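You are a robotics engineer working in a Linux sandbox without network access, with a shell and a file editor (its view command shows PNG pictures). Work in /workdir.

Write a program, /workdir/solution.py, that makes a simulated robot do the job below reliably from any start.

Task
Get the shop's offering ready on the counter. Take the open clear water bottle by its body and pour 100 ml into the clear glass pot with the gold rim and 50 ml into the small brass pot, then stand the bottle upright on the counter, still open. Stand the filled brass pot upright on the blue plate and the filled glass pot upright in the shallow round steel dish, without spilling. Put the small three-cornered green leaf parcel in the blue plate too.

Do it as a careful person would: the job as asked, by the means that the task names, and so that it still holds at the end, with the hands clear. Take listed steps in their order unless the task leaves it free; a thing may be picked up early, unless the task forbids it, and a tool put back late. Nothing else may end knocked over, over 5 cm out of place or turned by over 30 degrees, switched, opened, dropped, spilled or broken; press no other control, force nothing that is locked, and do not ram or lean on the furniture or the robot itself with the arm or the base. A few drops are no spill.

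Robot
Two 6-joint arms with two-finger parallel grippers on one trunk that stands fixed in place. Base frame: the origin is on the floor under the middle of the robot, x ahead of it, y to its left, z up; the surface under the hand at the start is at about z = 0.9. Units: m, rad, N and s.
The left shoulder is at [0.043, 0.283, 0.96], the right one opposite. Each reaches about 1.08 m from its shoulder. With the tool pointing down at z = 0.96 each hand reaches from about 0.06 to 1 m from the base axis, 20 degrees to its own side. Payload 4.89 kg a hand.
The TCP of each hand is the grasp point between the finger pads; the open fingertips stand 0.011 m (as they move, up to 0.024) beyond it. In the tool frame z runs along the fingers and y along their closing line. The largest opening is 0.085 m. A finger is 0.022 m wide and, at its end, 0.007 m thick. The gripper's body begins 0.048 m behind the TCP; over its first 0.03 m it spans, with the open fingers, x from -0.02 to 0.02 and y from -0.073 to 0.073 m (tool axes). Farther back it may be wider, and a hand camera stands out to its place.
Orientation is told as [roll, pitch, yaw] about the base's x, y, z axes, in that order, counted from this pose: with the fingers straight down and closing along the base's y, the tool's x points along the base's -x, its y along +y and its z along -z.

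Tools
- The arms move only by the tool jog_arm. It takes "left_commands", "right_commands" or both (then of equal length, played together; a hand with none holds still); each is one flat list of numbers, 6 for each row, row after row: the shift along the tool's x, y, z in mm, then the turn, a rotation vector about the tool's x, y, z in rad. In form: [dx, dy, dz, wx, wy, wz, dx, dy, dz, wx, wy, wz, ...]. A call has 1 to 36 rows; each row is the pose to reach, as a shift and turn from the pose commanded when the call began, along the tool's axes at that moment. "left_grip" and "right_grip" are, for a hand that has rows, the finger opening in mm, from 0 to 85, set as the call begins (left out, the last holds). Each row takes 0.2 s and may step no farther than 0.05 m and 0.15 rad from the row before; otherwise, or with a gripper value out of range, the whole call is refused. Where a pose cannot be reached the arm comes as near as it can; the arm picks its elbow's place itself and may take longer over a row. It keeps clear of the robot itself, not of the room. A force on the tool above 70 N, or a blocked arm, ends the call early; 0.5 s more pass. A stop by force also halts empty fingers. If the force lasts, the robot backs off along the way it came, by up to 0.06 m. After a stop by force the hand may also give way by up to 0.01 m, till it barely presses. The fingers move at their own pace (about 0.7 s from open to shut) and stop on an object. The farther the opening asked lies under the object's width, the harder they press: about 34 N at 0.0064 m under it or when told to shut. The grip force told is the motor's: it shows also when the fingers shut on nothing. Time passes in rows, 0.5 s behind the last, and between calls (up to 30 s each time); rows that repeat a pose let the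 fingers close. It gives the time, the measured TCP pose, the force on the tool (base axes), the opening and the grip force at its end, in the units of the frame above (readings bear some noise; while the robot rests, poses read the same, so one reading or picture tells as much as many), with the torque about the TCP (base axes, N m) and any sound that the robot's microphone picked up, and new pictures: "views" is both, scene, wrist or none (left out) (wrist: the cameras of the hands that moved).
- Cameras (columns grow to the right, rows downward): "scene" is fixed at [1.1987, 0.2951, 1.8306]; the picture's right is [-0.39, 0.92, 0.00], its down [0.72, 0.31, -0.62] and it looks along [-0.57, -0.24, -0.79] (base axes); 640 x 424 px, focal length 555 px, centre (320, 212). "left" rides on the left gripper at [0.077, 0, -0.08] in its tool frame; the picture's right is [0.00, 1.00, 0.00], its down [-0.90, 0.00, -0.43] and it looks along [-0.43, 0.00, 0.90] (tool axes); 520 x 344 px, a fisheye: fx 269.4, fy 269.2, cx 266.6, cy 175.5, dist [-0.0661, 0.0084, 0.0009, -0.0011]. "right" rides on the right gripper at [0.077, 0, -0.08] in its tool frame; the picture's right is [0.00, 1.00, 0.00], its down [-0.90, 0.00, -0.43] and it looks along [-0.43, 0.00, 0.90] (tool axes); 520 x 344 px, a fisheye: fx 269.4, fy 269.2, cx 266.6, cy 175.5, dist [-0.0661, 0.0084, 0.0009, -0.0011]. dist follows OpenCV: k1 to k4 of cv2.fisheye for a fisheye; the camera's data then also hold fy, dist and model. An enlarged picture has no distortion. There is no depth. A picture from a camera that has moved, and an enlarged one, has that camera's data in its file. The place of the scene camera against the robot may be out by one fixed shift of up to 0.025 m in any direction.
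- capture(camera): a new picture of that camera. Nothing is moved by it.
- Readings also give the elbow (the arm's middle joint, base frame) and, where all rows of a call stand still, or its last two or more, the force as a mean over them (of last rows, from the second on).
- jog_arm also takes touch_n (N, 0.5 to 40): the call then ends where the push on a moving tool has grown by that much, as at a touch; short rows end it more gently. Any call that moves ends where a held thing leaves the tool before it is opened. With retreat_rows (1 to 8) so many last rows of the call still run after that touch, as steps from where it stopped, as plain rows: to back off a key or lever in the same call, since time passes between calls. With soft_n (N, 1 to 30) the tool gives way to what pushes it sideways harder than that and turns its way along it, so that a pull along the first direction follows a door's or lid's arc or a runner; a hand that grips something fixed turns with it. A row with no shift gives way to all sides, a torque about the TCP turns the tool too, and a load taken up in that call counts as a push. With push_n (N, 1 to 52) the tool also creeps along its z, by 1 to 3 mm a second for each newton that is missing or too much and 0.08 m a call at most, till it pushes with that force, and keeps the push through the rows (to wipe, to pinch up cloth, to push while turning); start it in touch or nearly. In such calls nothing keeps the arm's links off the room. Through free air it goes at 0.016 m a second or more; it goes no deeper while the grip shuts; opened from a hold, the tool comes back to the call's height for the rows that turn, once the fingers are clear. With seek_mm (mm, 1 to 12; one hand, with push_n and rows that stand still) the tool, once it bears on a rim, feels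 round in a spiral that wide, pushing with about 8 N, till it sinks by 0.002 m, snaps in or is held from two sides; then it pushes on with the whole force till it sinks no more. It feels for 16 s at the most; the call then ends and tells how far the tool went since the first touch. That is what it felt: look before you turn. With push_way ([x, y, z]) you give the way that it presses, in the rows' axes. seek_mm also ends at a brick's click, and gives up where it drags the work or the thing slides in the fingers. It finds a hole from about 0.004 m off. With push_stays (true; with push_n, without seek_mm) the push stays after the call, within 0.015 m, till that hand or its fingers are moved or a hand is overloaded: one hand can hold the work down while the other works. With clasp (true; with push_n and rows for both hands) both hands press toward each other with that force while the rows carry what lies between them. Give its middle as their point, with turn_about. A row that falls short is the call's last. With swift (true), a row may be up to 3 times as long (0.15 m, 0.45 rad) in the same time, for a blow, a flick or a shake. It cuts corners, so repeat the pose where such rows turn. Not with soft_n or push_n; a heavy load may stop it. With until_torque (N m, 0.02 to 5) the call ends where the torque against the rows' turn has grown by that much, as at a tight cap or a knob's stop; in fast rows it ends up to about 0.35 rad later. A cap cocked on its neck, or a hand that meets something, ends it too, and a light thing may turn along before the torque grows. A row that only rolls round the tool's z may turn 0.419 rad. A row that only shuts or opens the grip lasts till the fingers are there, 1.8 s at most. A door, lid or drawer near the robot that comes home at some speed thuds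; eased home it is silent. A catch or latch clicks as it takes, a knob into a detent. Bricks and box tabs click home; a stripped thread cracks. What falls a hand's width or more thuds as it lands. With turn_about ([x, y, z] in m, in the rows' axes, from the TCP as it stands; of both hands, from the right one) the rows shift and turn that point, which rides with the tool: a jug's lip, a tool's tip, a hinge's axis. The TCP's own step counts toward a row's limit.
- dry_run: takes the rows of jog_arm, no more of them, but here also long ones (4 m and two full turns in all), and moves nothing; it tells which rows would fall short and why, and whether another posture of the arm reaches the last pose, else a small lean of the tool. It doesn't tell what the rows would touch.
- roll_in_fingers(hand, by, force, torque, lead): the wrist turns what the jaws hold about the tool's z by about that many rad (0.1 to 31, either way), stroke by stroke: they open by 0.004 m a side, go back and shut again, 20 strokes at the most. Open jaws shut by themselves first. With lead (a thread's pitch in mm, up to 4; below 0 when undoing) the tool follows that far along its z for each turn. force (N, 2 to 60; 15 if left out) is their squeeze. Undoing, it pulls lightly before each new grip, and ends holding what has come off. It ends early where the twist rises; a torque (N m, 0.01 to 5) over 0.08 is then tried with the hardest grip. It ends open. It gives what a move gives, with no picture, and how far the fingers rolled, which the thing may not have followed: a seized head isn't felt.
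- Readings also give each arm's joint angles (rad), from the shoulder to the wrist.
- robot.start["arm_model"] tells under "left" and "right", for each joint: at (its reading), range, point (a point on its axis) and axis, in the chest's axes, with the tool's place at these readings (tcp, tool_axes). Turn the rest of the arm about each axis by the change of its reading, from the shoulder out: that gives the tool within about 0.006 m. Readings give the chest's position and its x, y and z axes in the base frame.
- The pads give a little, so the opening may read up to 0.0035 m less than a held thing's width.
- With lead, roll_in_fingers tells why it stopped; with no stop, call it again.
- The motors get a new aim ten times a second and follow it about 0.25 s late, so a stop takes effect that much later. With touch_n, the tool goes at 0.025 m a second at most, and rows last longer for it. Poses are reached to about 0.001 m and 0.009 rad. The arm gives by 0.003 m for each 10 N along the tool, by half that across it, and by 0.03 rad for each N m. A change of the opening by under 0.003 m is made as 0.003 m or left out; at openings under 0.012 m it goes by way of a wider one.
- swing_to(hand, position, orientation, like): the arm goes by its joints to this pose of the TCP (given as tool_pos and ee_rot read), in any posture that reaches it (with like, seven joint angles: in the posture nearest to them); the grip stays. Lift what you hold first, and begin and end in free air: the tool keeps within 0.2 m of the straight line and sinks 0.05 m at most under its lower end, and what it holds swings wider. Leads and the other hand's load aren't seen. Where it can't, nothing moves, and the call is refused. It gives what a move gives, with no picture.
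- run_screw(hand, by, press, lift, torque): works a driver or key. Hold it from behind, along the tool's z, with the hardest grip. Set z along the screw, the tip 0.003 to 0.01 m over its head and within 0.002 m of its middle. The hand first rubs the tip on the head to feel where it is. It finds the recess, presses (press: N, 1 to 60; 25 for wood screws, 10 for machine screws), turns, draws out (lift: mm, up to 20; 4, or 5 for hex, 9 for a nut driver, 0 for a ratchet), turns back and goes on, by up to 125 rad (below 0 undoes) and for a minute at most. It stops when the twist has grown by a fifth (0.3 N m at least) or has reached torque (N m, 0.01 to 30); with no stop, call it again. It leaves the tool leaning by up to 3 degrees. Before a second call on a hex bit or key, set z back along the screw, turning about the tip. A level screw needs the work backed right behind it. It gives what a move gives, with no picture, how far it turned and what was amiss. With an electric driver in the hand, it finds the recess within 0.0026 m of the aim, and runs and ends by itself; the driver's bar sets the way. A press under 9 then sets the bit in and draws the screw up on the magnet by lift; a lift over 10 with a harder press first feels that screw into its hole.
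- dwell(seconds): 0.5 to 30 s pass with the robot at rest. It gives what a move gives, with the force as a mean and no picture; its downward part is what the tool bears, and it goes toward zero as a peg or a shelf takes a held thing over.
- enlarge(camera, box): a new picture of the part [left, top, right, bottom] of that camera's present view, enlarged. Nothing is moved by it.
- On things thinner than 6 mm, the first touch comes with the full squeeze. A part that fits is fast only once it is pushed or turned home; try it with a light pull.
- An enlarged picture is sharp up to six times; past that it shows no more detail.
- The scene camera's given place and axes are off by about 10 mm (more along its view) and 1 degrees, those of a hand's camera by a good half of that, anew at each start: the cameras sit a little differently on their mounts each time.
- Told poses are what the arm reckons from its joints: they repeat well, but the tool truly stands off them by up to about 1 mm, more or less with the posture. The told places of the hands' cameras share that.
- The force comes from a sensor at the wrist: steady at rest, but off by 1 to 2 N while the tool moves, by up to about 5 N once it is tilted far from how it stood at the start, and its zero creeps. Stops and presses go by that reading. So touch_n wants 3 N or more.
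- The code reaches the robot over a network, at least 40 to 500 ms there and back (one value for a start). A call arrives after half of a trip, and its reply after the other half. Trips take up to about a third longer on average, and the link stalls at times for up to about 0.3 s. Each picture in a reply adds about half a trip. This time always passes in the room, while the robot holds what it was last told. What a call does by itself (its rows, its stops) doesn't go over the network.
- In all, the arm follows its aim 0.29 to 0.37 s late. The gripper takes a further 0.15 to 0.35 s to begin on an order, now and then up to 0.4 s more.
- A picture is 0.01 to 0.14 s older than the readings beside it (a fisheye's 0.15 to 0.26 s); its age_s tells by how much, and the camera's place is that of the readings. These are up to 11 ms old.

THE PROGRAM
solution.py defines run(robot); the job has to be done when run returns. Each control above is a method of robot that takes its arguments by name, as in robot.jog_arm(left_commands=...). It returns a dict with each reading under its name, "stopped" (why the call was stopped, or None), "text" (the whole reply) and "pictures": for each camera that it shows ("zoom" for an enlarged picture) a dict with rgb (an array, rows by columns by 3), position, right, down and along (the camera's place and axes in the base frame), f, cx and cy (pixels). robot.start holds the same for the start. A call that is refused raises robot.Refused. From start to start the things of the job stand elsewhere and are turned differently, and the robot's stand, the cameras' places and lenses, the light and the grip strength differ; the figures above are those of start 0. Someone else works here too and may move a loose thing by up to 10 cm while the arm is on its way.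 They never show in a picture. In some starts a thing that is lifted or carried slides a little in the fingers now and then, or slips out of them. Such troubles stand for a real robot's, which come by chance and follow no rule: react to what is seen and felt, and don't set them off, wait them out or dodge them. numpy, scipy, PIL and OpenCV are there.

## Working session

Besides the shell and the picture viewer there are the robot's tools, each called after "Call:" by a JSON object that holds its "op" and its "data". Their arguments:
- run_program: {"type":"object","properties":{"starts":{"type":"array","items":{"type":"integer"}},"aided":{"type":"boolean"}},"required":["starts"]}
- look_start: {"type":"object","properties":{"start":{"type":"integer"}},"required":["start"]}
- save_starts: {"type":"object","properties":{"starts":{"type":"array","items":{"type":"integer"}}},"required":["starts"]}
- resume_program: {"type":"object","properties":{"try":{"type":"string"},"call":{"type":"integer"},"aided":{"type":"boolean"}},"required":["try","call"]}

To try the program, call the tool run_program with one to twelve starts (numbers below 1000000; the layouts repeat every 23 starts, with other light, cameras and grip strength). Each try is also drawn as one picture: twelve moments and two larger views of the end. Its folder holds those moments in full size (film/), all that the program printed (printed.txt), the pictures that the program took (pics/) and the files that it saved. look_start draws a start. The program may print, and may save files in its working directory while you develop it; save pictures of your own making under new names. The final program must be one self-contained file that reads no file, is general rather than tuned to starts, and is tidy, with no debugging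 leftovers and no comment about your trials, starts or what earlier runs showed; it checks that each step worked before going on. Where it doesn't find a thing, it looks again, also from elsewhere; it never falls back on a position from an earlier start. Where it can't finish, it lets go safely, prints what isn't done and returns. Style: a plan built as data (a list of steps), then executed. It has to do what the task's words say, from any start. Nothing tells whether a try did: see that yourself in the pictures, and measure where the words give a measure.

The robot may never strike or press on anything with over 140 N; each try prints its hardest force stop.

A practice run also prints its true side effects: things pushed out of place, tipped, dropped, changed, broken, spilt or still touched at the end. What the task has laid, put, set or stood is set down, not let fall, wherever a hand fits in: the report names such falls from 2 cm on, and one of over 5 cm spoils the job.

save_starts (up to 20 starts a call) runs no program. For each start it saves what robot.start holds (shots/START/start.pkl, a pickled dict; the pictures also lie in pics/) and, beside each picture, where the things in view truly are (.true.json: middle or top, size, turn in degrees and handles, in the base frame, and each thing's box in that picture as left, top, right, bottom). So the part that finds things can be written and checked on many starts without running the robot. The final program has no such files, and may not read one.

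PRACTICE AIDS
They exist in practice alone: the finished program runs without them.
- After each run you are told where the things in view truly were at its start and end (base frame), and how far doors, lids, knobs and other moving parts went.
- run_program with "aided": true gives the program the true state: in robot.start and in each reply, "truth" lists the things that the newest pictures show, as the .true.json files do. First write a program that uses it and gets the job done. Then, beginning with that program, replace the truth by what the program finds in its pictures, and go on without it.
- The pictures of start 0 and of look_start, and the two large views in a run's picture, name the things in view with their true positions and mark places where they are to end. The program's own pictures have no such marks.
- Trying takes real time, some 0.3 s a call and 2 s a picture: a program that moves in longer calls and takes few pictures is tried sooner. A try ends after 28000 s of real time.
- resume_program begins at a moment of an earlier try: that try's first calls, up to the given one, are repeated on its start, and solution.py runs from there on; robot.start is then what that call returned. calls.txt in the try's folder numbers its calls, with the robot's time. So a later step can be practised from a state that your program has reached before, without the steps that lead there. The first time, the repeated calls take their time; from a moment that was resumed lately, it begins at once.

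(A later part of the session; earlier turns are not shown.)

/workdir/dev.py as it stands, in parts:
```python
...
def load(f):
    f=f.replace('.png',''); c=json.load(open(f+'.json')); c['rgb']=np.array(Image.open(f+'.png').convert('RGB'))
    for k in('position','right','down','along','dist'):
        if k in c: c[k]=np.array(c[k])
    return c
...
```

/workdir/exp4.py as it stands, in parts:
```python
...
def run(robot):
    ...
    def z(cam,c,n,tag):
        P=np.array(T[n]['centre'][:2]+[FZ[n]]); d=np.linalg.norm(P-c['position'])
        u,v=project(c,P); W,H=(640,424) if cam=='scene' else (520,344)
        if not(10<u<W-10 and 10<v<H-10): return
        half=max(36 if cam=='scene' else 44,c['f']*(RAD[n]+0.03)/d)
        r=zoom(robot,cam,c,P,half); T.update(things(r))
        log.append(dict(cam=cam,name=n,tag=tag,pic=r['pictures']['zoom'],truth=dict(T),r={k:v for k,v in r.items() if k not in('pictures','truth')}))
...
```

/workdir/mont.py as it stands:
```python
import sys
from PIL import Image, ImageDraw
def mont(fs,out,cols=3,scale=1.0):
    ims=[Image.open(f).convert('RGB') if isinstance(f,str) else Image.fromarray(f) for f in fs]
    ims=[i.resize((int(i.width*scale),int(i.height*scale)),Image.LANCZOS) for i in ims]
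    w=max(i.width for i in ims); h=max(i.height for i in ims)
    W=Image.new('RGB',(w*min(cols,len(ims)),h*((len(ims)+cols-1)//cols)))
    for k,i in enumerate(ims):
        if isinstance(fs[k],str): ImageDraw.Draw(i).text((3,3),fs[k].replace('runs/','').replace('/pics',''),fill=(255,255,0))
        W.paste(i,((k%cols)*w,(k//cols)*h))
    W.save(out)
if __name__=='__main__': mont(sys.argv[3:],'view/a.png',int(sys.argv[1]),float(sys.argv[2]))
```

View /workdir/view/a.png

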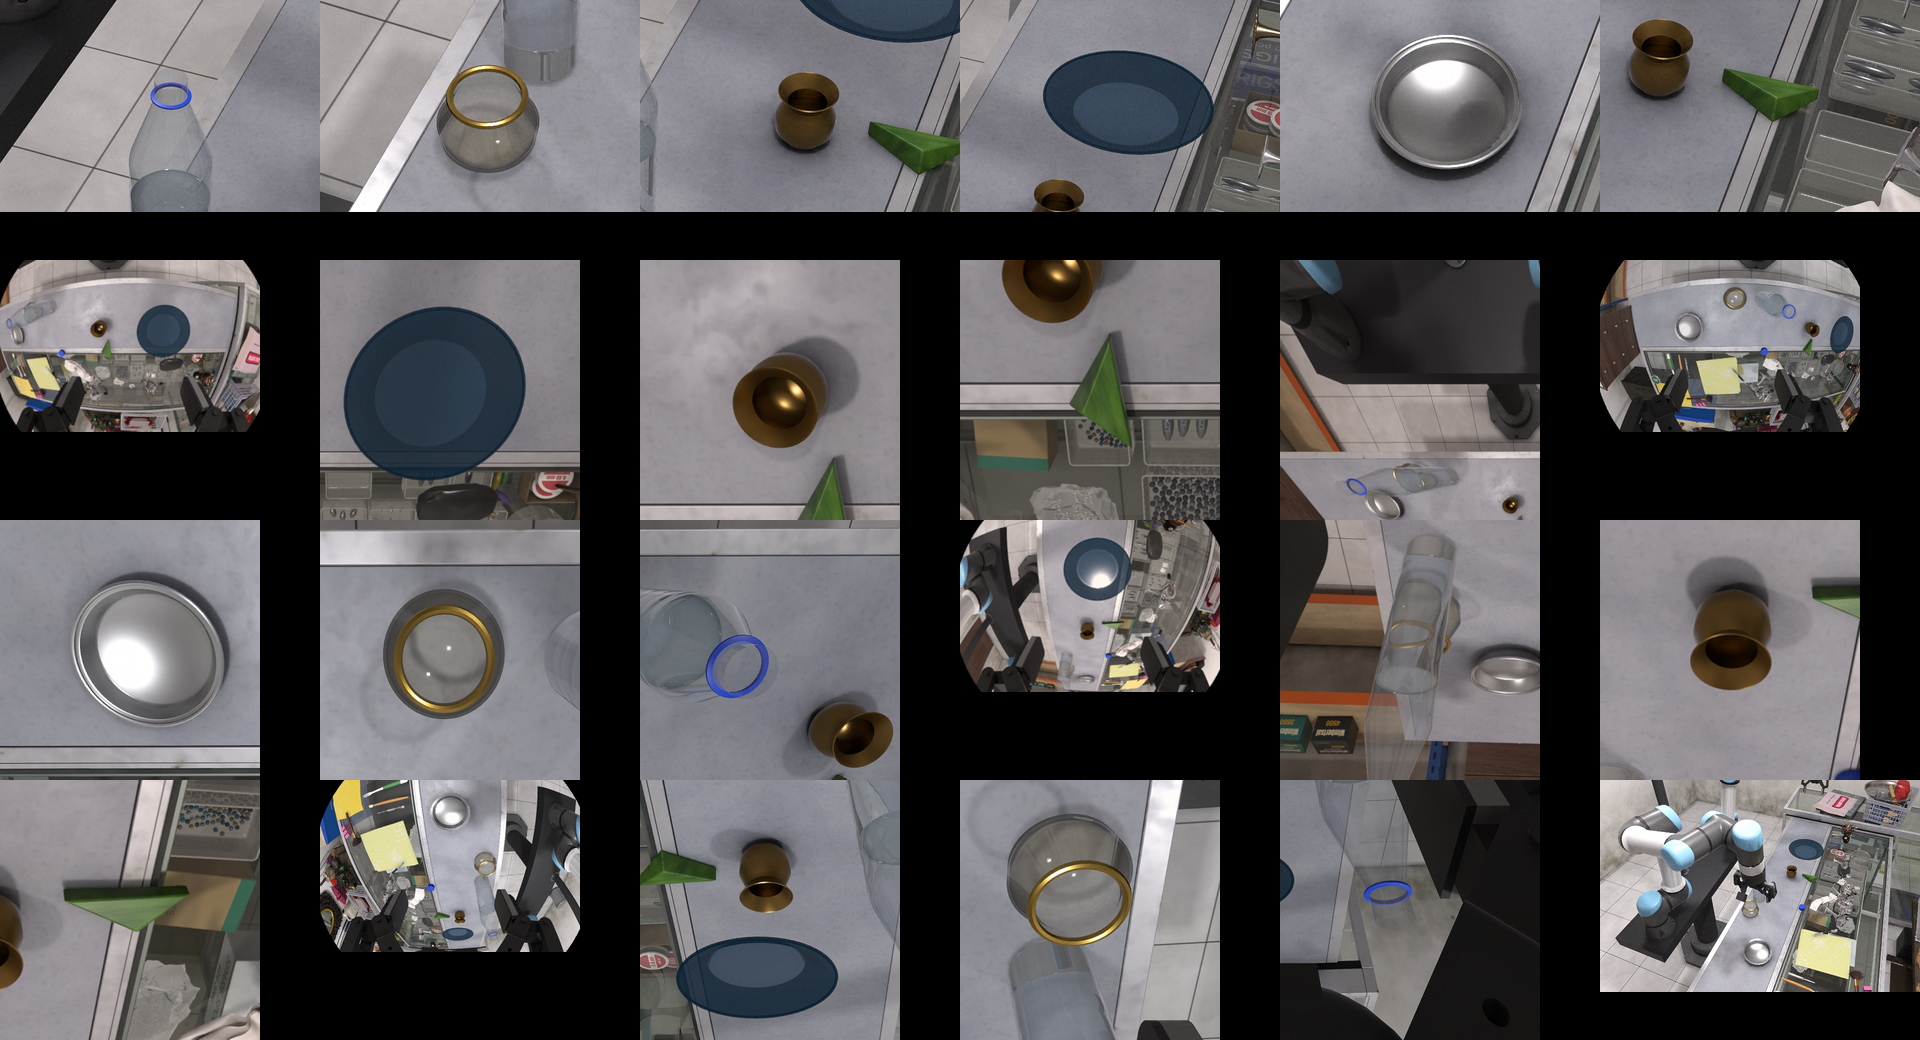

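```bash
cd /workdir; mkdir -p src; cat > src/a_head.py <<'EOF'
"""Get the shop's offering ready: pour two measures of water and arrange the pots and the parcel.

The things are found by fitting their outlines in enlarged pictures, which also calibrates the
cameras. Arm poses are chosen with a sphere model of the robot. A pour is metered by the loss of
weight while the tilted bottle stands still, and checked against the water level in the bottle.
"""
import time
from collections import namedtuple
from dataclasses import dataclass

import cv2
import numpy as np
from scipy.ndimage import gaussian_filter1d, map_coordinates, maximum_filter
from scipy.optimize import brentq, least_squares
from scipy.spatial.transform import Rotation

# ---------------------------------------------------------------------------------------------
# Geometry
# ---------------------------------------------------------------------------------------------

X, Y, UP = np.eye(3)
TOOL_DOWN = np.diag([-1.0, 1.0, -1.0])
COUNTER_Z = 0.9


def turn(vector):
    """Rotation matrix of a rotation vector."""
    return cv2.Rodrigues(np.asarray(vector, float))[0]


def turn_vector(matrix):
    return Rotation.from_matrix(matrix).as_rotvec()


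def heading(angle):
    """Level unit vector(s) at an azimuth."""
    return np.stack([np.cos(angle), np.sin(angle), np.zeros_like(angle)], -1)


def azimuth(vector):
    return float(np.arctan2(vector[1], vector[0]))


def wrapped(angle):
    return (angle + np.pi) % (2 * np.pi) - np.pi


def length(vectors):
    return np.linalg.norm(vectors, axis=-1)


def unit(vectors):
    return vectors / np.maximum(length(vectors), 1e-12)[..., None]


def ramp(values, zero, one):
    """0 at `zero`, 1 at `one`, clipped outside."""
    return np.clip((values - zero) / (one - zero), 0.0, 1.0)


def circle(radius, height, count=48):
    return radius * heading(np.arange(count) * 2 * np.pi / count) + height * UP


class Pose(namedtuple("Pose", "p R")):
    """A position and an orientation; `a @ b` chains poses."""

    def __matmul__(self, other):
        return Pose(self.p + self.R @ other.p, self.R @ other.R)

    def inverse(self):
        return Pose(-self.R.T @ self.p, self.R.T)

    def apply(self, points):
        return np.asarray(points) @ self.R.T + self.p

    def shifted(self, shift):
        return Pose(self.p + shift, self.R)

    def at_height(self, z):
        return self.shifted((z - self.p[2]) * UP)

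    def gap(self, other):
        """Distance and angle to another pose."""
        cosine = (np.trace(self.R.T @ other.R) - 1) / 2
        return length(other.p - self.p), np.arccos(np.clip(cosine, -1, 1))

    def toward(self, other, shares):
        spin = turn_vector(self.R.T @ other.R)
        return [Pose(self.p + s * (other.p - self.p), self.R @ turn(s * spin)) for s in shares]


def standing(position, yaw=0.0):
    return Pose(np.array(position, float), turn(yaw * UP))


def tool_axes(bearing, dip=np.pi / 2):
    """The tool points along `bearing`, `dip` below level, with its camera underneath."""
    return turn(bearing * UP) @ turn((dip - np.pi / 2) * Y) @ TOOL_DOWN


EOF
cat > src/b_things.py <<'EOF'
# ---------------------------------------------------------------------------------------------
# The things
# ---------------------------------------------------------------------------------------------


def lathe(*profile):
    return np.concatenate([circle(radius, height) for radius, height in profile])


@dataclass
class Kind:
    """Size and looks of a thing. Its frame has the origin under its middle, z up."""
    radius: float               # of the upright cylinder that holds it
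    height: float
    mark: tuple                 # radius and height of the level circle by which it is known
    tint: tuple = None          # hue, hue tolerance (degrees) and least saturation
    band: float = 0.0           # half the thickness, if the mark is a thin ring
    hull: np.ndarray = None     # points that span the outline of a solid thing


KINDS = {
    "bottle": Kind(0.034, 0.283, (0.0141, 0.267), (232, 16, 0.35), band=0.0017),
    "glass pot": Kind(0.043, 0.069, (0.0315, 0.066), (42, 12, 0.4), band=0.003),
    "brass pot": Kind(0.029, 0.060, (0.028, 0.060), (36, 16, 0.45), hull=lathe(
        (0.017, 0.0), (0.024, 0.007), (0.029, 0.02), (0.027, 0.032), (0.028, 0.0595))),
    "plate": Kind(0.108, 0.027, (0.107, 0.026), (206, 16, 0.3), hull=lathe((0.107, 0.026))),
    "dish": Kind(0.062, 0.023, (0.061, 0.022), hull=lathe((0.061, 0.0215))),
    "parcel": Kind(0.050, 0.020, (0.022, 0.012), (98, 24, 0.3), hull=np.array([
        [-0.0475, -0.0245, 0], [0.0475, -0.0245, 0], [0.0, 0.0245, 0],
        [-0.0475, -0.0245, 0.012], [0.0475, -0.0245, 0.012], [0.0, 0.0245, 0.02]])),
    "cap": Kind(0.016, 0.016, (0.016, 0.016), (232, 16, 0.45),
                hull=lathe((0.016, 0.0), (0.016, 0.016))),
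}
EOF
cat > src/c_vision.py <<'EOF'

# ---------------------------------------------------------------------------------------------
# Pictures
# ---------------------------------------------------------------------------------------------

WORK_AREA = (0.34, 0.90, -0.78, 0.78)       # x and y limits of the search
GRID = 0.002
Fit = namedtuple("Fit", "pose quality")


class Picture:
    """A picture with its camera; `mounts` holds each camera's correction of its told pose."""

    def __init__(self, camera, data, mounts):
        self.camera, self.data, self.mounts = camera, data, mounts
        self.rgb = np.asarray(data["rgb"], np.float32)
        axes = np.array([data["right"], data["down"], data["along"]], float).T
        self.told = Pose(np.array(data["position"], float), Rotation.from_matrix(axes).as_matrix())
        self.tints = {}

    @property
    def pose(self):
        return self.told @ self.mounts[self.camera]

    def project(self, points):
        """Pixel indices (column, row) of points in the base frame."""
        data = self.data
        local = self.pose.inverse().apply(points)
        if data.get("model") == "fisheye":
            off = np.maximum(length(local[..., :2]), 1e-9)
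            angle = np.minimum(np.arctan2(off, local[..., 2]), 1.4)
            scale = angle * np.polyval([*data["dist"][::-1], 1.0], angle ** 2) / off
        else:
            scale = 1 / np.maximum(local[..., 2], 1e-3)
        focal = np.array([data["f"], data.get("fy", data["f"])])
        return local[..., :2] * scale[..., None] * focal + [data["cx"] - 0.5, data["cy"] - 0.5]

    def shows(self, points, border=2):
        pixels = self.project(points)
        size = np.array(self.rgb.shape[1::-1])
        return np.all((pixels >= border) & (pixels <= size - 1 - border), -1)

    def pixels_per_metre(self, point):
        steps = self.project(point + 1e-3 * np.eye(3)) - self.project(point)
        return np.linalg.norm(steps, 2) * 1e3

    def tint(self, kind):
        """How well each pixel has the colour of a kind, from 0 to 1."""
        if kind.tint not in self.tints:
            hue, saturation, value = cv2.split(cv2.cvtColor(
                cv2.GaussianBlur(self.rgb, (0, 0), 0.6), cv2.COLOR_RGB2HSV))
            wanted, tolerance, least = kind.tint
            off = np.abs((hue - wanted + 180) % 360 - 180)
            self.tints[kind.tint] = (ramp(off, 1.5 * tolerance, 0.75 * tolerance)
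                                     * ramp(saturation, 0.5 * least, 1.25 * least)
                                     * ramp(value, 10, 22)).astype(np.float32)
        return self.tints[kind.tint]


def sample(image, pixels):
    pixels = pixels.astype(np.float32)
    return cv2.remap(image, pixels[..., 0], pixels[..., 1], cv2.INTER_LINEAR,
                     borderMode=cv2.BORDER_REPLICATE)


def level_grid(area, z):
    xs, ys = np.arange(area[0], area[1], GRID), np.arange(area[2], area[3], GRID)
    return np.stack(np.broadcast_arrays(xs[:, None], ys[None, :], z), -1)


def ring_mean(image, inner, outer, order=0):
    """Mean over a ring round each grid cell; order 2 keeps the radial part of a direction field."""
    reach = int(outer / GRID) + 1
    x, y = np.mgrid[-reach:reach + 1, -reach:reach + 1] * GRID
    ring = (np.hypot(x, y) >= inner) & (np.hypot(x, y) <= outer)
    kernel = ring * np.exp(-1j * order * np.arctan2(y, x)) / ring.sum()
    mean = cv2.filter2D(np.real(image).astype(np.float32), -1, kernel.real)
    if order:
        mean -= cv2.filter2D(np.imag(image).astype(np.float32), -1, kernel.imag)
    return mean


def likeness(picture, name, grid):
    """How much each cell of a level grid looks like the middle of a thing's mark."""
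    kind = KINDS[name]
    radius = kind.mark[0]
    pixels, shown = picture.project(grid), picture.shows(grid)
    blur = 0.4 * GRID * picture.pixels_per_metre(grid.mean((0, 1)))

    def flat(image):
        return sample(cv2.GaussianBlur(image, (0, 0), blur), pixels)

    if kind.tint is None:
        slope_x, slope_y = np.gradient(np.log(flat(picture.rgb.mean(2)) + 20))
        slope = (slope_x + 1j * slope_y) * shown
        edges = slope ** 2 / (np.abs(slope) ** 2 + 0.04 ** 2)
        plate = flat(picture.tint(KINDS["plate"]))
        return (ring_mean(edges, radius - 0.008, radius + 0.002, 2)
                - ring_mean(plate, radius, radius + 0.02))
    tint = flat(picture.tint(kind)) * shown
    if kind.band:
        half = max(kind.band, 0.002)
        return (ring_mean(tint, radius - half, radius + half) - ring_mean(tint, 0, 0.55 * radius)
                - ring_mean(tint, radius + 2.5 * half, radius + 5 * half))
    inner = 0.65 * radius if name == "plate" else 0.0
    outer = 1.15 * radius if name == "plate" else kind.radius + 0.004
    return ring_mean(tint, inner, 0.95 * radius) - ring_mean(tint, outer, outer + 0.015)


def candidates(pictures, name, area, foot_z=COUNTER_Z, slack=0.0, count=3):
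    """Likely places of a thing, best first; the pictures may disagree by `slack`."""
    kind = KINDS[name]
    grid = level_grid(np.add(area, (kind.radius + 0.02) * np.array([-1, 1, -1, 1])),
                      foot_z + kind.mark[1])
    scores = [np.maximum(likeness(picture, name, grid), 0) for picture in pictures]
    spread = 2 * int(slack / GRID) + 1
    total = np.mean([maximum_filter(score, spread) + 0.2 * score for score in scores], 0)
    total *= np.all((grid[..., :2] >= area[::2]) & (grid[..., :2] <= area[1::2]), -1)
    places = []
    while len(places) < count and total.max() > 0.04:
        best = grid.reshape(-1, 3)[total.argmax()]
        places.append(best - kind.mark[1] * UP)
        total[length(grid - best) < kind.mark[0] + 2 * slack] = 0
    return places


def outline(picture, kind, pose):
    """Points of a thing's outline, in its own frame, and their outward normals in the picture."""
    if kind.band:
        middle = circle(*kind.mark, 60)
        sight = middle - pose.inverse().apply(picture.pose.p)
        radial = unit(middle * [1, 1, 0])
        across = unit(np.cross(np.cross(UP, radial), sight))
        across *= np.sign(np.sum(across * radial, -1))[:, None]
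        outward = np.concatenate([across, -across])
        points = np.concatenate([middle, middle]) + kind.band * outward
        ahead = picture.project(pose.apply(points + 1e-4 * outward))
        return points, unit(ahead - picture.project(pose.apply(points)))
    pixels = picture.project(pose.apply(kind.hull))
    corners = cv2.convexHull(pixels.astype(np.float32), returnPoints=False).ravel()
    points, normals = [], []
    for a, b in zip(corners, np.roll(corners, -1)):
        start, side = kind.hull[a], kind.hull[b] - kind.hull[a]
        along = unit(pixels[b] - pixels[a])
        if len(kind.hull) < 12:
            shares = np.arange(0.003, length(side) - 0.002, 0.003) / length(side)
        else:
            shares = [0.5] if length(side) < 0.2 * kind.radius else []
        points += [start + share * side for share in shares]
        normals += [[along[1], -along[0]]] * len(shares)
    return np.reshape(points, (-1, 3)), np.reshape(normals, (-1, 2))


def edge_offsets(picture, kind, pixels, normals, reach):
    """Along each normal: how far off the thing's edge is (pixels), and how plain it is (0 to 1)."""
    steps = np.arange(-np.ceil(reach) - 4, np.ceil(reach) + 4.1, 0.5)
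    lines = pixels[:, None] + steps[None, :, None] * normals[:, None]
    colours = sample(cv2.GaussianBlur(picture.rgb, (0, 0), 0.7), lines)
    contrast = length(gaussian_filter1d(colours, 2, axis=1, order=1))
    if kind.tint is None:
        plain = ramp(contrast, 0, 8)
    else:
        plain = -7.5 * gaussian_filter1d(sample(picture.tint(kind), lines), 3, axis=1, order=1)
    rows = np.arange(len(pixels))
    best = np.argmax(plain * ramp(np.abs(steps), 2.5 * reach, 0) * (np.abs(steps) <= reach), 1)
    weights = contrast ** 4 * (np.abs(steps - steps[best, None]) <= 2) + 1e-9
    return weights @ steps / weights.sum(1), np.clip(plain[rows, best], 0, 1)


def fit_outline(picture, name, guess, free_height=False, reaches=(8, 4, 2, 1, 1)):
    """Move a thing until its outline lies on the picture's edges; reaches are in millimetres."""
    kind, pose, quality = KINDS[name], guess, 0.0
    scale = picture.pixels_per_metre(guess.apply(kind.mark[1] * UP))
    free = np.array([1, 1, free_height, name == "parcel"], bool)

    def moved(change):
        full = np.zeros(4)
        full[free] = change
        return Pose(pose.p + full[:3], turn(20 * full[3] * UP) @ pose.R)

    for reach in reaches:
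        points, normals = outline(picture, kind, pose)
        shown = picture.shows(pose.apply(points))
        if shown.sum() < 12:
            return Fit(pose, 0.0)
        points, normals = points[shown], normals[shown]
        pixels = picture.project(pose.apply(points))
        offsets, plain = edge_offsets(picture, kind, pixels, normals, max(reach * scale / 1e3, 2.5))
        edges = pixels + offsets[:, None] * normals

        def misses(change):
            return np.sum((picture.project(moved(change).apply(points)) - edges) * normals, -1)

        change = least_squares(lambda c: np.r_[misses(c) * plain, c * 30], np.zeros(free.sum()),
                               loss="cauchy", f_scale=max(0.15 * reach * scale / 1e3, 0.7),
                               x_scale=1e-3, max_nfev=15).x
        close = np.abs(misses(change)) < max(0.0007 * scale, 1.2)
        quality = np.sum(close & (plain > 0.3)) / len(shown)
        pose = moved(change)
    return Fit(pose, quality)


def parcel_yaws(picture, place):
    """The parcel's three likeliest turns, by how its faces cover the green in the picture."""
    kind = KINDS["parcel"]
    tint = picture.tint(kind)
    poses, covers = [], []
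    for yaw in np.arange(24) * np.pi / 12:
        pose = standing(place, yaw)
        pose = pose.shifted(-pose.R @ kind.hull[:3].mean(0))
        mask = np.zeros_like(tint)
        corners = picture.project(pose.apply(kind.hull)).astype(np.int32)
        cv2.fillConvexPoly(mask, cv2.convexHull(corners), 1.0)
        poses.append(pose)
        covers.append(np.sum(mask * (tint - 0.5)))
    return [poses[i] for i in np.argsort(covers)[::-1][:3]]


def detect(picture, name, near, reach):
    """The best fit of an upright thing within `reach` of a place in an enlarged picture."""
    area = (near[0] - reach, near[0] + reach, near[1] - reach, near[1] + reach)
    fits = [Fit(standing(near), 0.0)]
    for place in candidates([picture], name, area, near[2], count=2):
        guesses = parcel_yaws(picture, place) if name == "parcel" else [standing(place)]
        fits += [fit_outline(picture, name, guess, free_height=True) for guess in guesses]
    return max(fits, key=lambda fit: fit.quality)


EOF
cat > build.sh <<'EOF'
cat src/*.py > sol.py
EOF
sh build.sh; cat > t1.py <<'EOF'
from sol import *
import pickle,glob,sys
from mont import mont
N={'water bottle':'bottle','glass pot':'glass pot','brass pot':'brass pot','blue plate':'plate','parts dish':'dish','leaf parcel':'parcel','bottle cap':'cap'}
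def ident(): return {c:standing([0,0,0]) for c in('scene','left','right')}
def draw(pic,name,pose):
    im=pic.rgb.astype(np.uint8).copy(); pts,n=outline(pic,KINDS[name],pose)
    for u,v in pic.project(pose.apply(pts)): cv2.circle(im,(int(round(u*16)),int(round(v*16))),16,(255,0,0),-1,cv2.LINE_AA,4)
    return im
if __name__=='__main__':
  ims=[]
  for f in sorted(glob.glob('runs/006*/log.pkl')):
    l=pickle.load(open(f,'rb')); m=ident(); s=''
    for e in l:
        if not e['name']: continue
        n=N[e['name']]; pic=Picture(e['cam'],e['pic'],m); t=np.array(e['truth'][e['name']]['centre'][:2]+[0.9])
        t0=time.time(); ft=detect(pic,n,t,0.04)
        s+=f" {e['cam'][0]}{e['tag']}:{n[:2]} {ft.quality:.2f}"
        if f.endswith('start3/log.pkl'): ims.append(draw(pic,n,ft.pose))
    print(f,s)
  mont(ims,'view/a.png',5,0.6)
EOF
time python3 t1.py
```

```text
runs/006_start0/log.pkl  ss:bo 0.96 ss:gl 1.00 ss:br 0.83 ss:pl 0.94 ss:di 0.85 ss:pa 0.54 la:pl 1.00 la:br 0.83 la:pa 0.66 la:bo 0.97 ra:di 0.88 ra:gl 1.00 ra:bo 0.93 lb:gl 0.12 lb:br 0.88 lb:pa 0.52 rb:br 0.77 rb:gl 1.00
runs/006_start1/log.pkl  ss:bo 1.00 ss:gl 0.97 ss:br 0.81 ss:pl 0.75 ss:di 0.77 ss:pa 0.54 la:pl 1.00 la:br 0.81 la:pa 0.52 la:bo 0.98 ra:di 0.94 ra:gl 1.00 ra:bo 0.92 lb:gl 0.19 lb:br 0.88 lb:pa 0.59 rb:br 0.85 rb:gl 1.00 rb:bo 0.98
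runs/006_start14/log.pkl  ss:bo 1.00 ss:gl 1.00 ss:br 0.90 ss:pl 0.77 ss:di 0.83 ss:pa 0.58 la:pl 1.00 la:br 0.81 la:pa 0.55 la:bo 0.96 ra:di 0.58 ra:gl 0.99 ra:bo 0.95 lb:gl 0.90 lb:br 0.79 lb:pa 0.49 rb:br 0.12 rb:gl 0.99 rb:bo 0.90
runs/006_start15/log.pkl  ss:bo 0.97 ss:gl 0.97 ss:br 0.69 ss:pl 1.00 ss:di 0.79 ss:pa 0.52 la:pl 1.00 la:br 0.75 la:pa 0.62 la:bo 0.98 ra:di 0.98 ra:gl 1.00 ra:bo 0.96 lb:gl 0.41 lb:br 0.77 lb:pa 0.54 rb:br 0.00 rb:gl 1.00 rb:bo 0.51
runs/006_start16/log.pkl  ss:bo 1.00 ss:gl 0.95 ss:br 0.81 ss:pl 0.65 ss:di 0.85 ss:pa 0.58 la:pl 1.00 la:br 0.85 la:pa 0.52 la:bo 0.98 ra:di 0.79 ra:gl 1.00 ra:bo 0.97 lb:gl 0.96 lb:br 0.79 lb:pa 0.55 lb:bo 0.86 rb:br 0.77 rb:gl 1.00
runs/006_start19/log.pkl  ss:bo 1.00 ss:gl 0.81 ss:br 0.73 ss:pl 0.90 ss:di 0.75 ss:pa 0.52 la:pl 1.00 la:br 0.90 la:pa 0.56 la:bo 0.82 ra:di 0.92 ra:gl 1.00 ra:bo 0.97 lb:gl 0.39 lb:br 0.73 lb:pa 0.53 lb:bo 1.00 rb:br 0.77 rb:gl 0.90
runs/006_start2/log.pkl  ss:bo 0.93 ss:gl 0.99 ss:br 0.90 ss:pl 0.46 ss:di 0.56 ss:pa 0.54 la:pl 1.00 la:br 0.77 la:pa 0.59 la:bo 0.96 ra:di 0.94 ra:gl 1.00 ra:bo 0.96 lb:gl 0.19 lb:br 0.79 lb:pa 0.55 rb:br 0.88 rb:gl 1.00
runs/006_start22/log.pkl  ss:bo 1.00 ss:gl 0.94 ss:br 0.71 ss:pl 0.98 ss:di 0.88 ss:pa 0.50 la:pl 1.00 la:br 0.85 la:pa 0.53 la:bo 0.93 ra:di 0.94 ra:gl 1.00 ra:bo 0.97 lb:gl 0.63 lb:br 0.81 lb:pa 0.55 rb:br 0.00 rb:gl 1.00
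runs/006_start3/log.pkl  ss:bo 0.82 ss:gl 0.97 ss:br 0.79 ss:pl 0.77 ss:di 0.83 ss:pa 0.51 la:pl 1.00 la:br 0.88 la:pa 0.51 la:bo 0.96 ra:di 0.90 ra:gl 1.00 ra:bo 0.98 lb:gl 0.98 lb:br 0.83 lb:pa 0.59 rb:br 0.23 rb:gl 1.00 rb:bo 0.86
runs/006_start8/log.pkl  ss:bo 1.00 ss:gl 1.00 ss:br 0.90 ss:pl 1.00 ss:di 0.85 ss:pa 0.60 la:pl 1.00 la:br 0.85 la:pa 0.58 la:bo 0.98 ra:di 0.92 ra:gl 1.00 ra:bo 0.97 lb:gl 0.12 lb:br 0.77 lb:pa 0.53 rb:br 0.81 rb:gl 0.97 rb:bo 0.72
real	0m34.490s
user	0m33.698s
sys	0m0.540s
```

View /workdir/view/a.png

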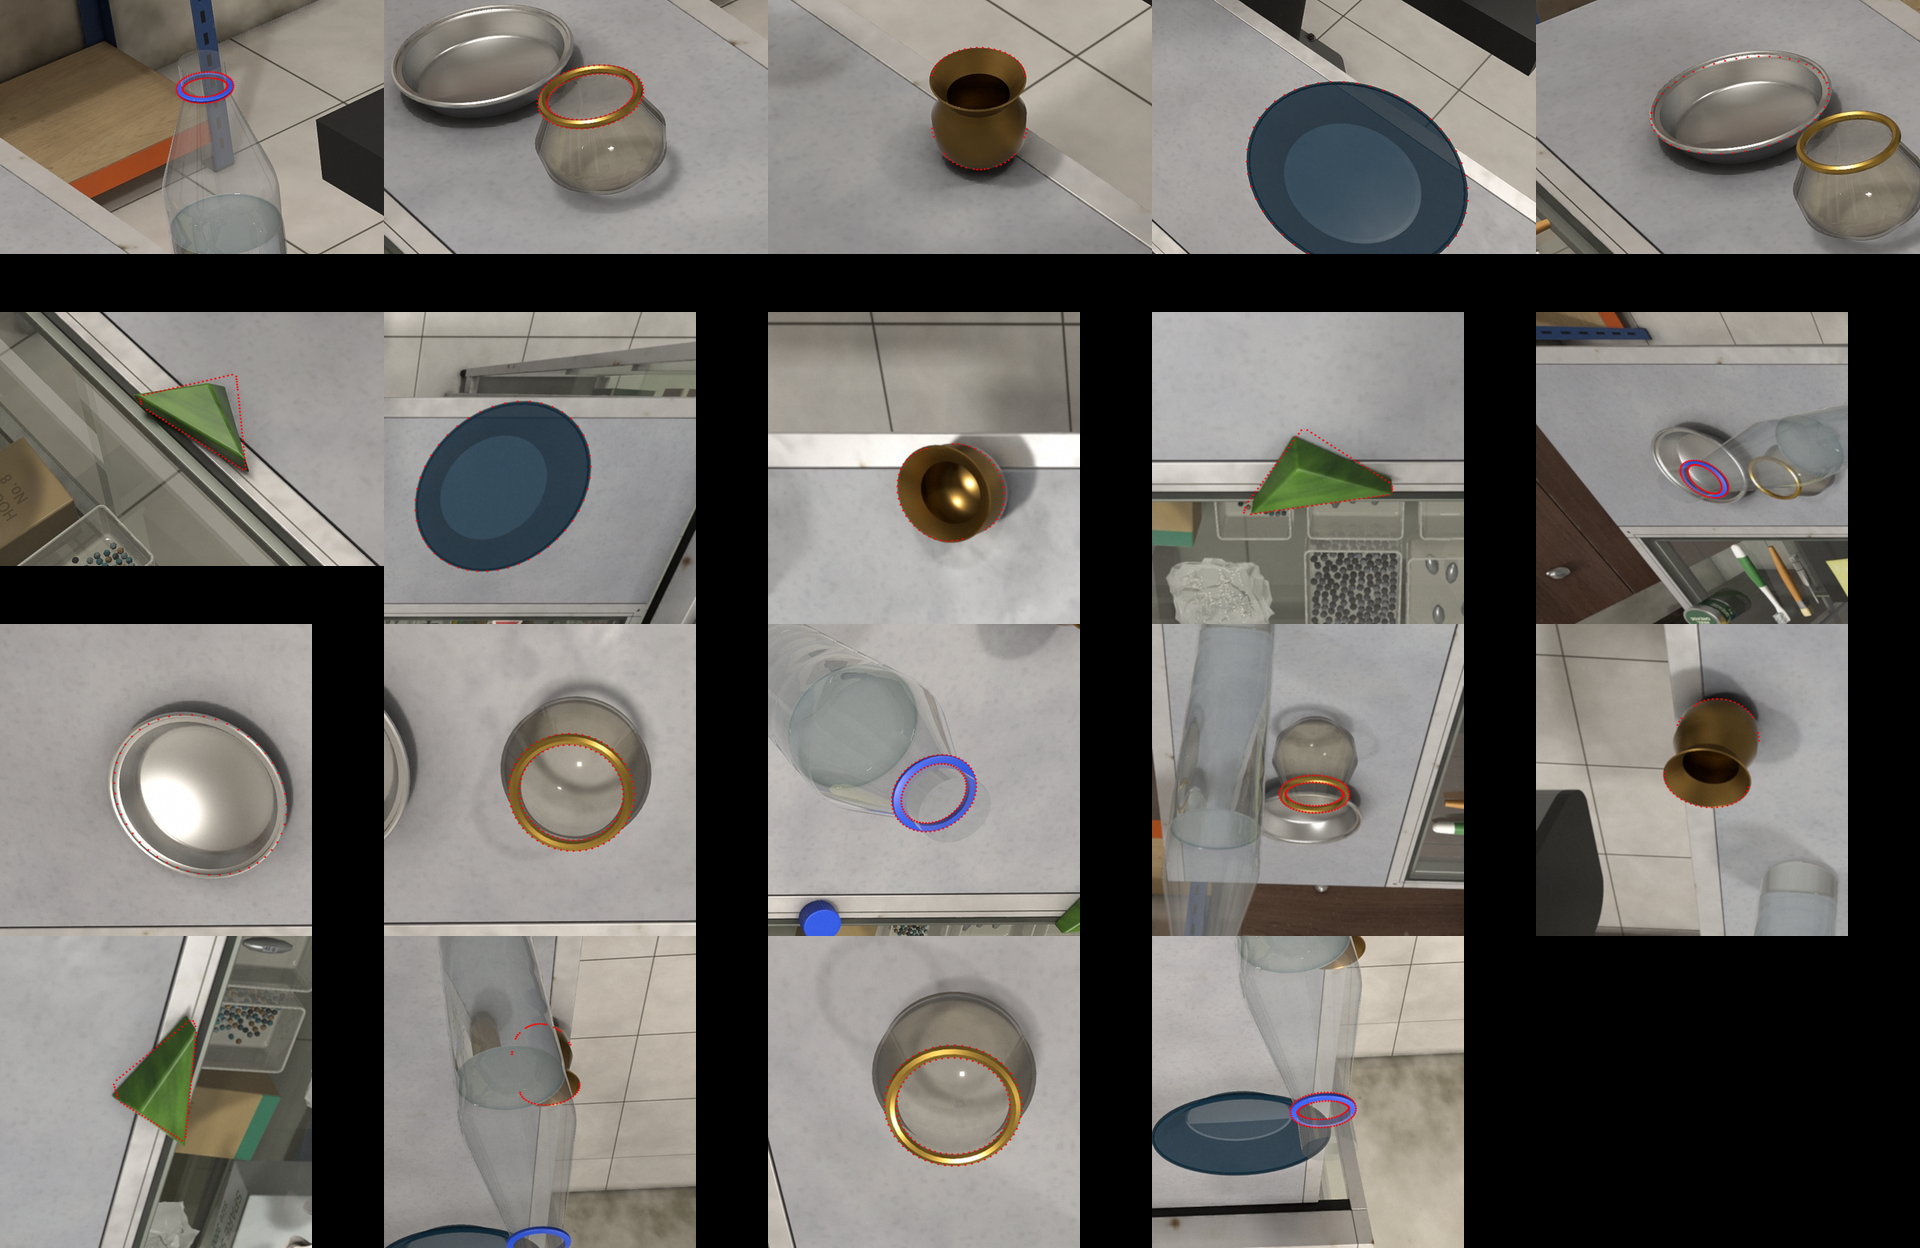

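```bash
cd /workdir; cat > t2.py <<'EOF'
from t1 import *
from scipy.sparse import lil_matrix
logs=[pickle.load(open(f,'rb')) for f in sorted(glob.glob('runs/006*/log.pkl'))]
M=[ident() for l in logs]; views=[]
for i,l in enumerate(logs):
    for e in l:
        if e['name']:
            n=N[e['name']]; pic=Picture(e['cam'],e['pic'],M[i]); t=np.array(e['truth'][e['name']]['centre'][:2]+[0.9])
            views.append(dict(i=i,n=n,pic=pic,t=t,yaw=e['truth'][e['name']]['yaw'],fit=detect(pic,n,t,0.04)))
names=['bottle','glass pot','brass pot','plate']; C=['scene','left','right']
for it in range(3):
    S=[]
    for v in views:
        if v['n'] not in names: continue
        if it: v['fit']=fit_outline(v['pic'],v['n'],standing(v['t']),True)
        if v['fit'].quality<0.7: continue
        S.append((v,v['pic'].pose.inverse().apply(v['fit'].pose.apply(KINDS[v['n']].mark[1]*UP))))
    def res(x,raw=False):
        out=[]
        for v,q in S:
            k=names.index(v['n']); m=x[8+v['i']*18+C.index(v['pic'].camera)*6:][:6]
            cam=v['pic'].told@Pose(m[:3],turn(m[3:])); P=v['t']+(KINDS[v['n']].mark[1]+x[k])*UP
            d=cam.inverse().apply(P)-q*(1+x[4+k]); r=unit(q); a=d@r
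            out.append(np.r_[(d-a*r)/0.0005,a/(0.005*length(q))] if not raw else np.r_[length(d-a*r)*1e3,a/length(q)*100])
        if raw: return np.array(out)
        pr=x[8:].reshape(-1,6)/np.r_[[0.008]*3,[0.012]*3]
        return np.r_[np.ravel(out),pr.ravel()]
    x=least_squares(res,np.zeros(8+18*len(logs)) if it==0 else x,x_scale=1e-3,loss='soft_l1',max_nfev=12).x
    for i in range(len(logs)):
        for j,c in enumerate(C): m=x[8+i*18+j*6:][:6]; M[i][c]=Pose(m[:3],turn(m[3:]))
    r=res(x,True); print('dh',np.round(x[:4]*1e3,2),'scale',np.round(x[4:8],4))
    for n in names:
      for c in (0,1):
        q=np.array([a for a,(v,_) in zip(r,S) if v['n']==n and (v['pic'].camera=='scene')==c]); print('  ',n,'scene' if c else 'wrist',len(q),'lat rms',np.sqrt((q[:,0]**2).mean()).round(2),'range %',q[:,1].mean().round(2),q[:,1].std().round(2))
m=x[8:].reshape(-1,3,6); print((m.std(0)*1e3).round(1))
pickle.dump((views,M),open('views.pkl','wb'))
EOF
time python3 t2.py
```

```text
dh [1.43 0.98 1.87 2.07] scale [ 0.0026 -0.0152 -0.0053  0.0135]
   bottle wrist 26 lat rms 0.73 range % -0.19 1.07
   bottle scene 10 lat rms 2.44 range % 0.2 1.02
   glass pot wrist 23 lat rms 1.16 range % -0.38 0.45
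   glass pot scene 10 lat rms 2.51 range % -0.03 0.61
   brass pot wrist 26 lat rms 1.34 range % -0.17 0.78
   brass pot scene 9 lat rms 3.01 range % -0.11 0.7
   plate wrist 10 lat rms 0.77 range % 1.15 0.29
   plate scene 8 lat rms 4.27 range % 2.15 0.59
dh [1.61 1.79 2.21 0.7 ] scale [ 0.0021 -0.0196 -0.0079  0.0288]
   bottle wrist 26 lat rms 0.23 range % -0.2 0.93
   bottle scene 10 lat rms 0.62 range % -0.13 0.8
   glass pot wrist 23 lat rms 0.88 range % -0.04 0.4
   glass pot scene 10 lat rms 0.33 range % 0.06 0.29
   brass pot wrist 26 lat rms 1.26 range % 0.03 0.78
   brass pot scene 8 lat rms 0.47 range % 0.01 0.91
   plate wrist 10 lat rms 0.4 range % -0.15 0.17
   plate scene 9 lat rms 0.23 range % 0.16 0.18
dh [ 0.09  0.44  0.71 -0.91] scale [ 0.0017 -0.0199 -0.0084  0.0287]
   bottle wrist 26 lat rms 0.23 range % -0.21 0.81
   bottle scene 10 lat rms 0.23 range % -0.08 0.8
   glass pot wrist 23 lat rms 0.83 range % -0.03 0.41
   glass pot scene 10 lat rms 0.16 range % 0.05 0.12
   brass pot wrist 25 lat rms 1.12 range % 0.01 0.79
   brass pot scene 7 lat rms 0.42 range % 0.23 0.86
   plate wrist 10 lat rms 0.4 range % -0.12 0.18
   plate scene 9 lat rms 0.17 range % 0.14 0.18
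[[ 6.4  6.   9.2 10.   9.1  7.1]
 [ 4.8  3.1  7.2  5.8  6.2  4.5]
 [ 4.3  4.1  6.3  5.1  6.1  6.8]]
real	1m24.728s
user	1m22.959s
sys	0m5.475s
```

```bash
cd /workdir; cat > t3.py <<'EOF'
from t1 import *
views,M=pickle.load(open('views.pkl','rb'))
def grid_img(pic,o,a,b,ra,rb,s=4000):
    A=np.arange(ra[0],ra[1],1/s); B=np.arange(rb[1],rb[0],-1/s)
    im=sample(pic.rgb,pic.project(o+A[None,:,None]*a+B[:,None,None]*b)).astype(np.uint8)
    for i in range(int(np.ceil(ra[0]*100)),int(ra[1]*100)+1):
        for j in range(int(np.ceil(rb[0]*100)),int(rb[1]*100)+1):
            cv2.circle(im,(int((i/100-ra[0])*s),int((rb[1]-j/100)*s)),3 if i==j==0 else 1,(255,0,0),-1)
    return im
def el(v): d=v['pic'].pose.p-v['t']; return np.degrees(np.arctan2(d[2],length(d[:2])))
if __name__=='__main__':
  ims=[]
  P=sorted([v for v in views if v['n']=='parcel' and v['pic'].camera!='scene'],key=el)
  for v in P[-2:]:
    R=turn(np.radians(v['yaw'])*UP); ims.append(grid_img(v['pic'],v['t']+0.01*UP,R[:,0],R[:,1],(-0.06,0.06),(-0.05,0.05))); print(el(v))
  for n in('glass pot','brass pot'):
    P=sorted([v for v in views if v['n']==n and v['fit'].quality>0.75],key=el)
    for v in P[:2]:
        d=unit((v['t']-v['pic'].pose.p)*[1,1,0]); ims.append(grid_img(v['pic'],v['t'],np.cross(d,UP),UP,(-0.06,0.06),(-0.015,0.085))); print(el(v))
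  P=sorted([v for v in views if v['n']=='dish'],key=el)
  for v in (P[0],P[-1]): ims.append(grid_img(v['pic'],v['t']+0.022*UP,X,Y,(-0.07,0.07),(-0.07,0.07),3400))
  mont(ims,'view/a.png',4,0.9)
EOF
python3 t3.py
```

```text
78.9244904810057
81.42580879316752
27.477100007058183
27.851932066197467
31.5695072436398
33.68482840018187
```

View /workdir/view/a.png

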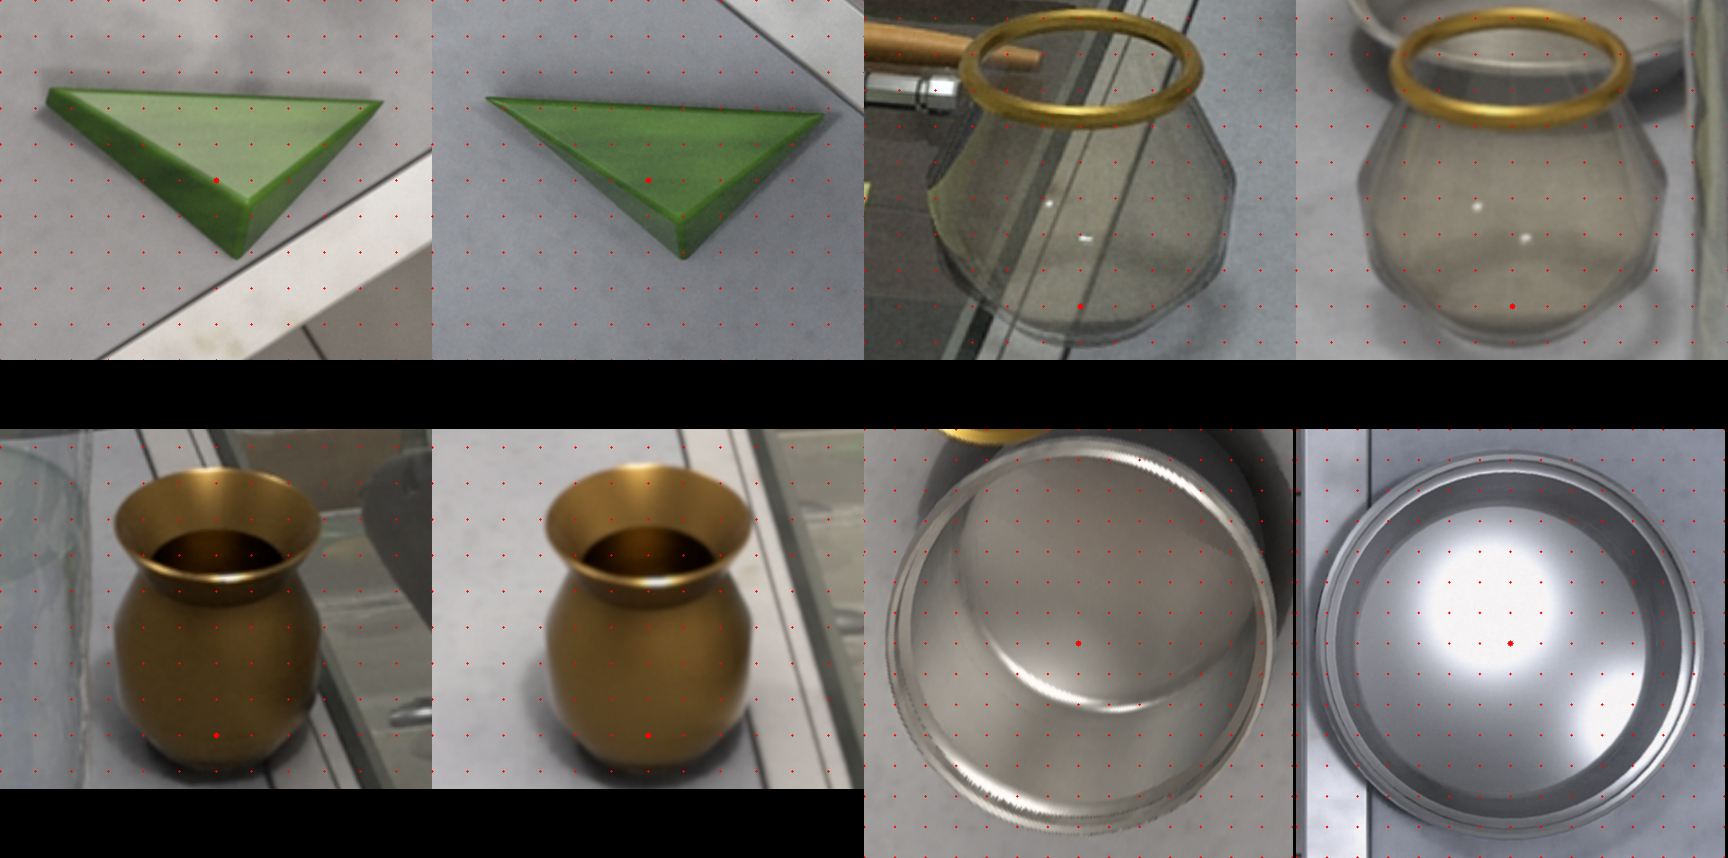

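```bash
cd /workdir; cat > t4.py <<'EOF'
from t3 import *
import dataclasses
def shapefit(name,make,x0,yawed):
    x=np.array(x0,float); V=[v for v in views if v['n']==name and v['fit'].quality>0.45]
    for reach in (4,3,2,1.5,1,1):
        rows=[];J=[]
        for v in V:
            pic=v['pic']; k=dataclasses.replace(KINDS[name],hull=make(x)); pose=standing(v['t'],np.radians(v['yaw']) if yawed else 0)
            pts,n=outline(pic,k,pose); px=pic.project(pose.apply(pts)); sc=pic.pixels_per_metre(v['t'])
            off,pl=edge_offsets(pic,k,px,n,max(2.5,reach*sc/1e3))
            # barycentric weights on hull vertices
            H=make(x); W=np.zeros((len(pts),len(H)))
            hp=pic.project(pose.apply(H)); c=cv2.convexHull(hp.astype(np.float32),returnPoints=False).ravel()
            for i,p in enumerate(pts):
                a,b=H[c],H[np.roll(c,-1)]; s=np.clip(np.sum((p-a)*(b-a),1)/np.sum((b-a)**2,1),0,1); j=np.argmin(length(a+s[:,None]*(b-a)-p)); W[i,c[j]]=1-s[j]; W[i,np.roll(c,-1)[j]]=s[j]
            Jv=[np.sum((pic.project(pose.apply(W@make(x+1e-4*e)))-px)*n,1)/1e-4/sc for e in np.eye(len(x))]
            J.append(np.array(Jv).T*pl[:,None]); rows.append(off/sc*pl)
        J=np.concatenate(J); r=np.concatenate(rows)
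        d=least_squares(lambda d:np.r_[J@d-r,d*0.5],np.zeros(len(x)),loss='cauchy',f_scale=0.0002*reach,x_scale=1e-3).x; x+=d
        print(reach,np.median(np.abs(J@d-r))*1e3)
    print(np.round(x*1e3,1)); return x
def mp(x): return np.r_[np.c_[x[:6].reshape(3,2),np.zeros(3)],x[6:].reshape(3,3)]
shapefit('parcel',mp,np.array([-46,22,47,20,8,-24,-45,24,11,46,20,9,9,-12,20])*1e-3,True)
shapefit('brass pot',lambda x:lathe((x[0],0),*x[1:].reshape(-1,2)),np.array([18,27,13,28.5,28,28.5,59.5])*1e-3,False)
EOF
python3 t4.py
```

```text
4 0.45482109637061297
3 0.43184150404929933
2 0.38777092258645257
1.5 0.3348997945505017
1 0.2645069601190969
1 0.26400910736423583
[-46.1  21.2  46.1  17.6   7.8 -22.  -46.6  24.1  17.5  46.   20.4  14.3
   8.1 -10.2  19.5]
4 0.280517635398921
3 0.24652053753092665
2 0.21846597906239917
1.5 0.19625431053150771
1 0.16675095304013304
1 0.16701024697837383
[16.6 25.3 11.6 28.3 22.6 28.9 58.8]
```

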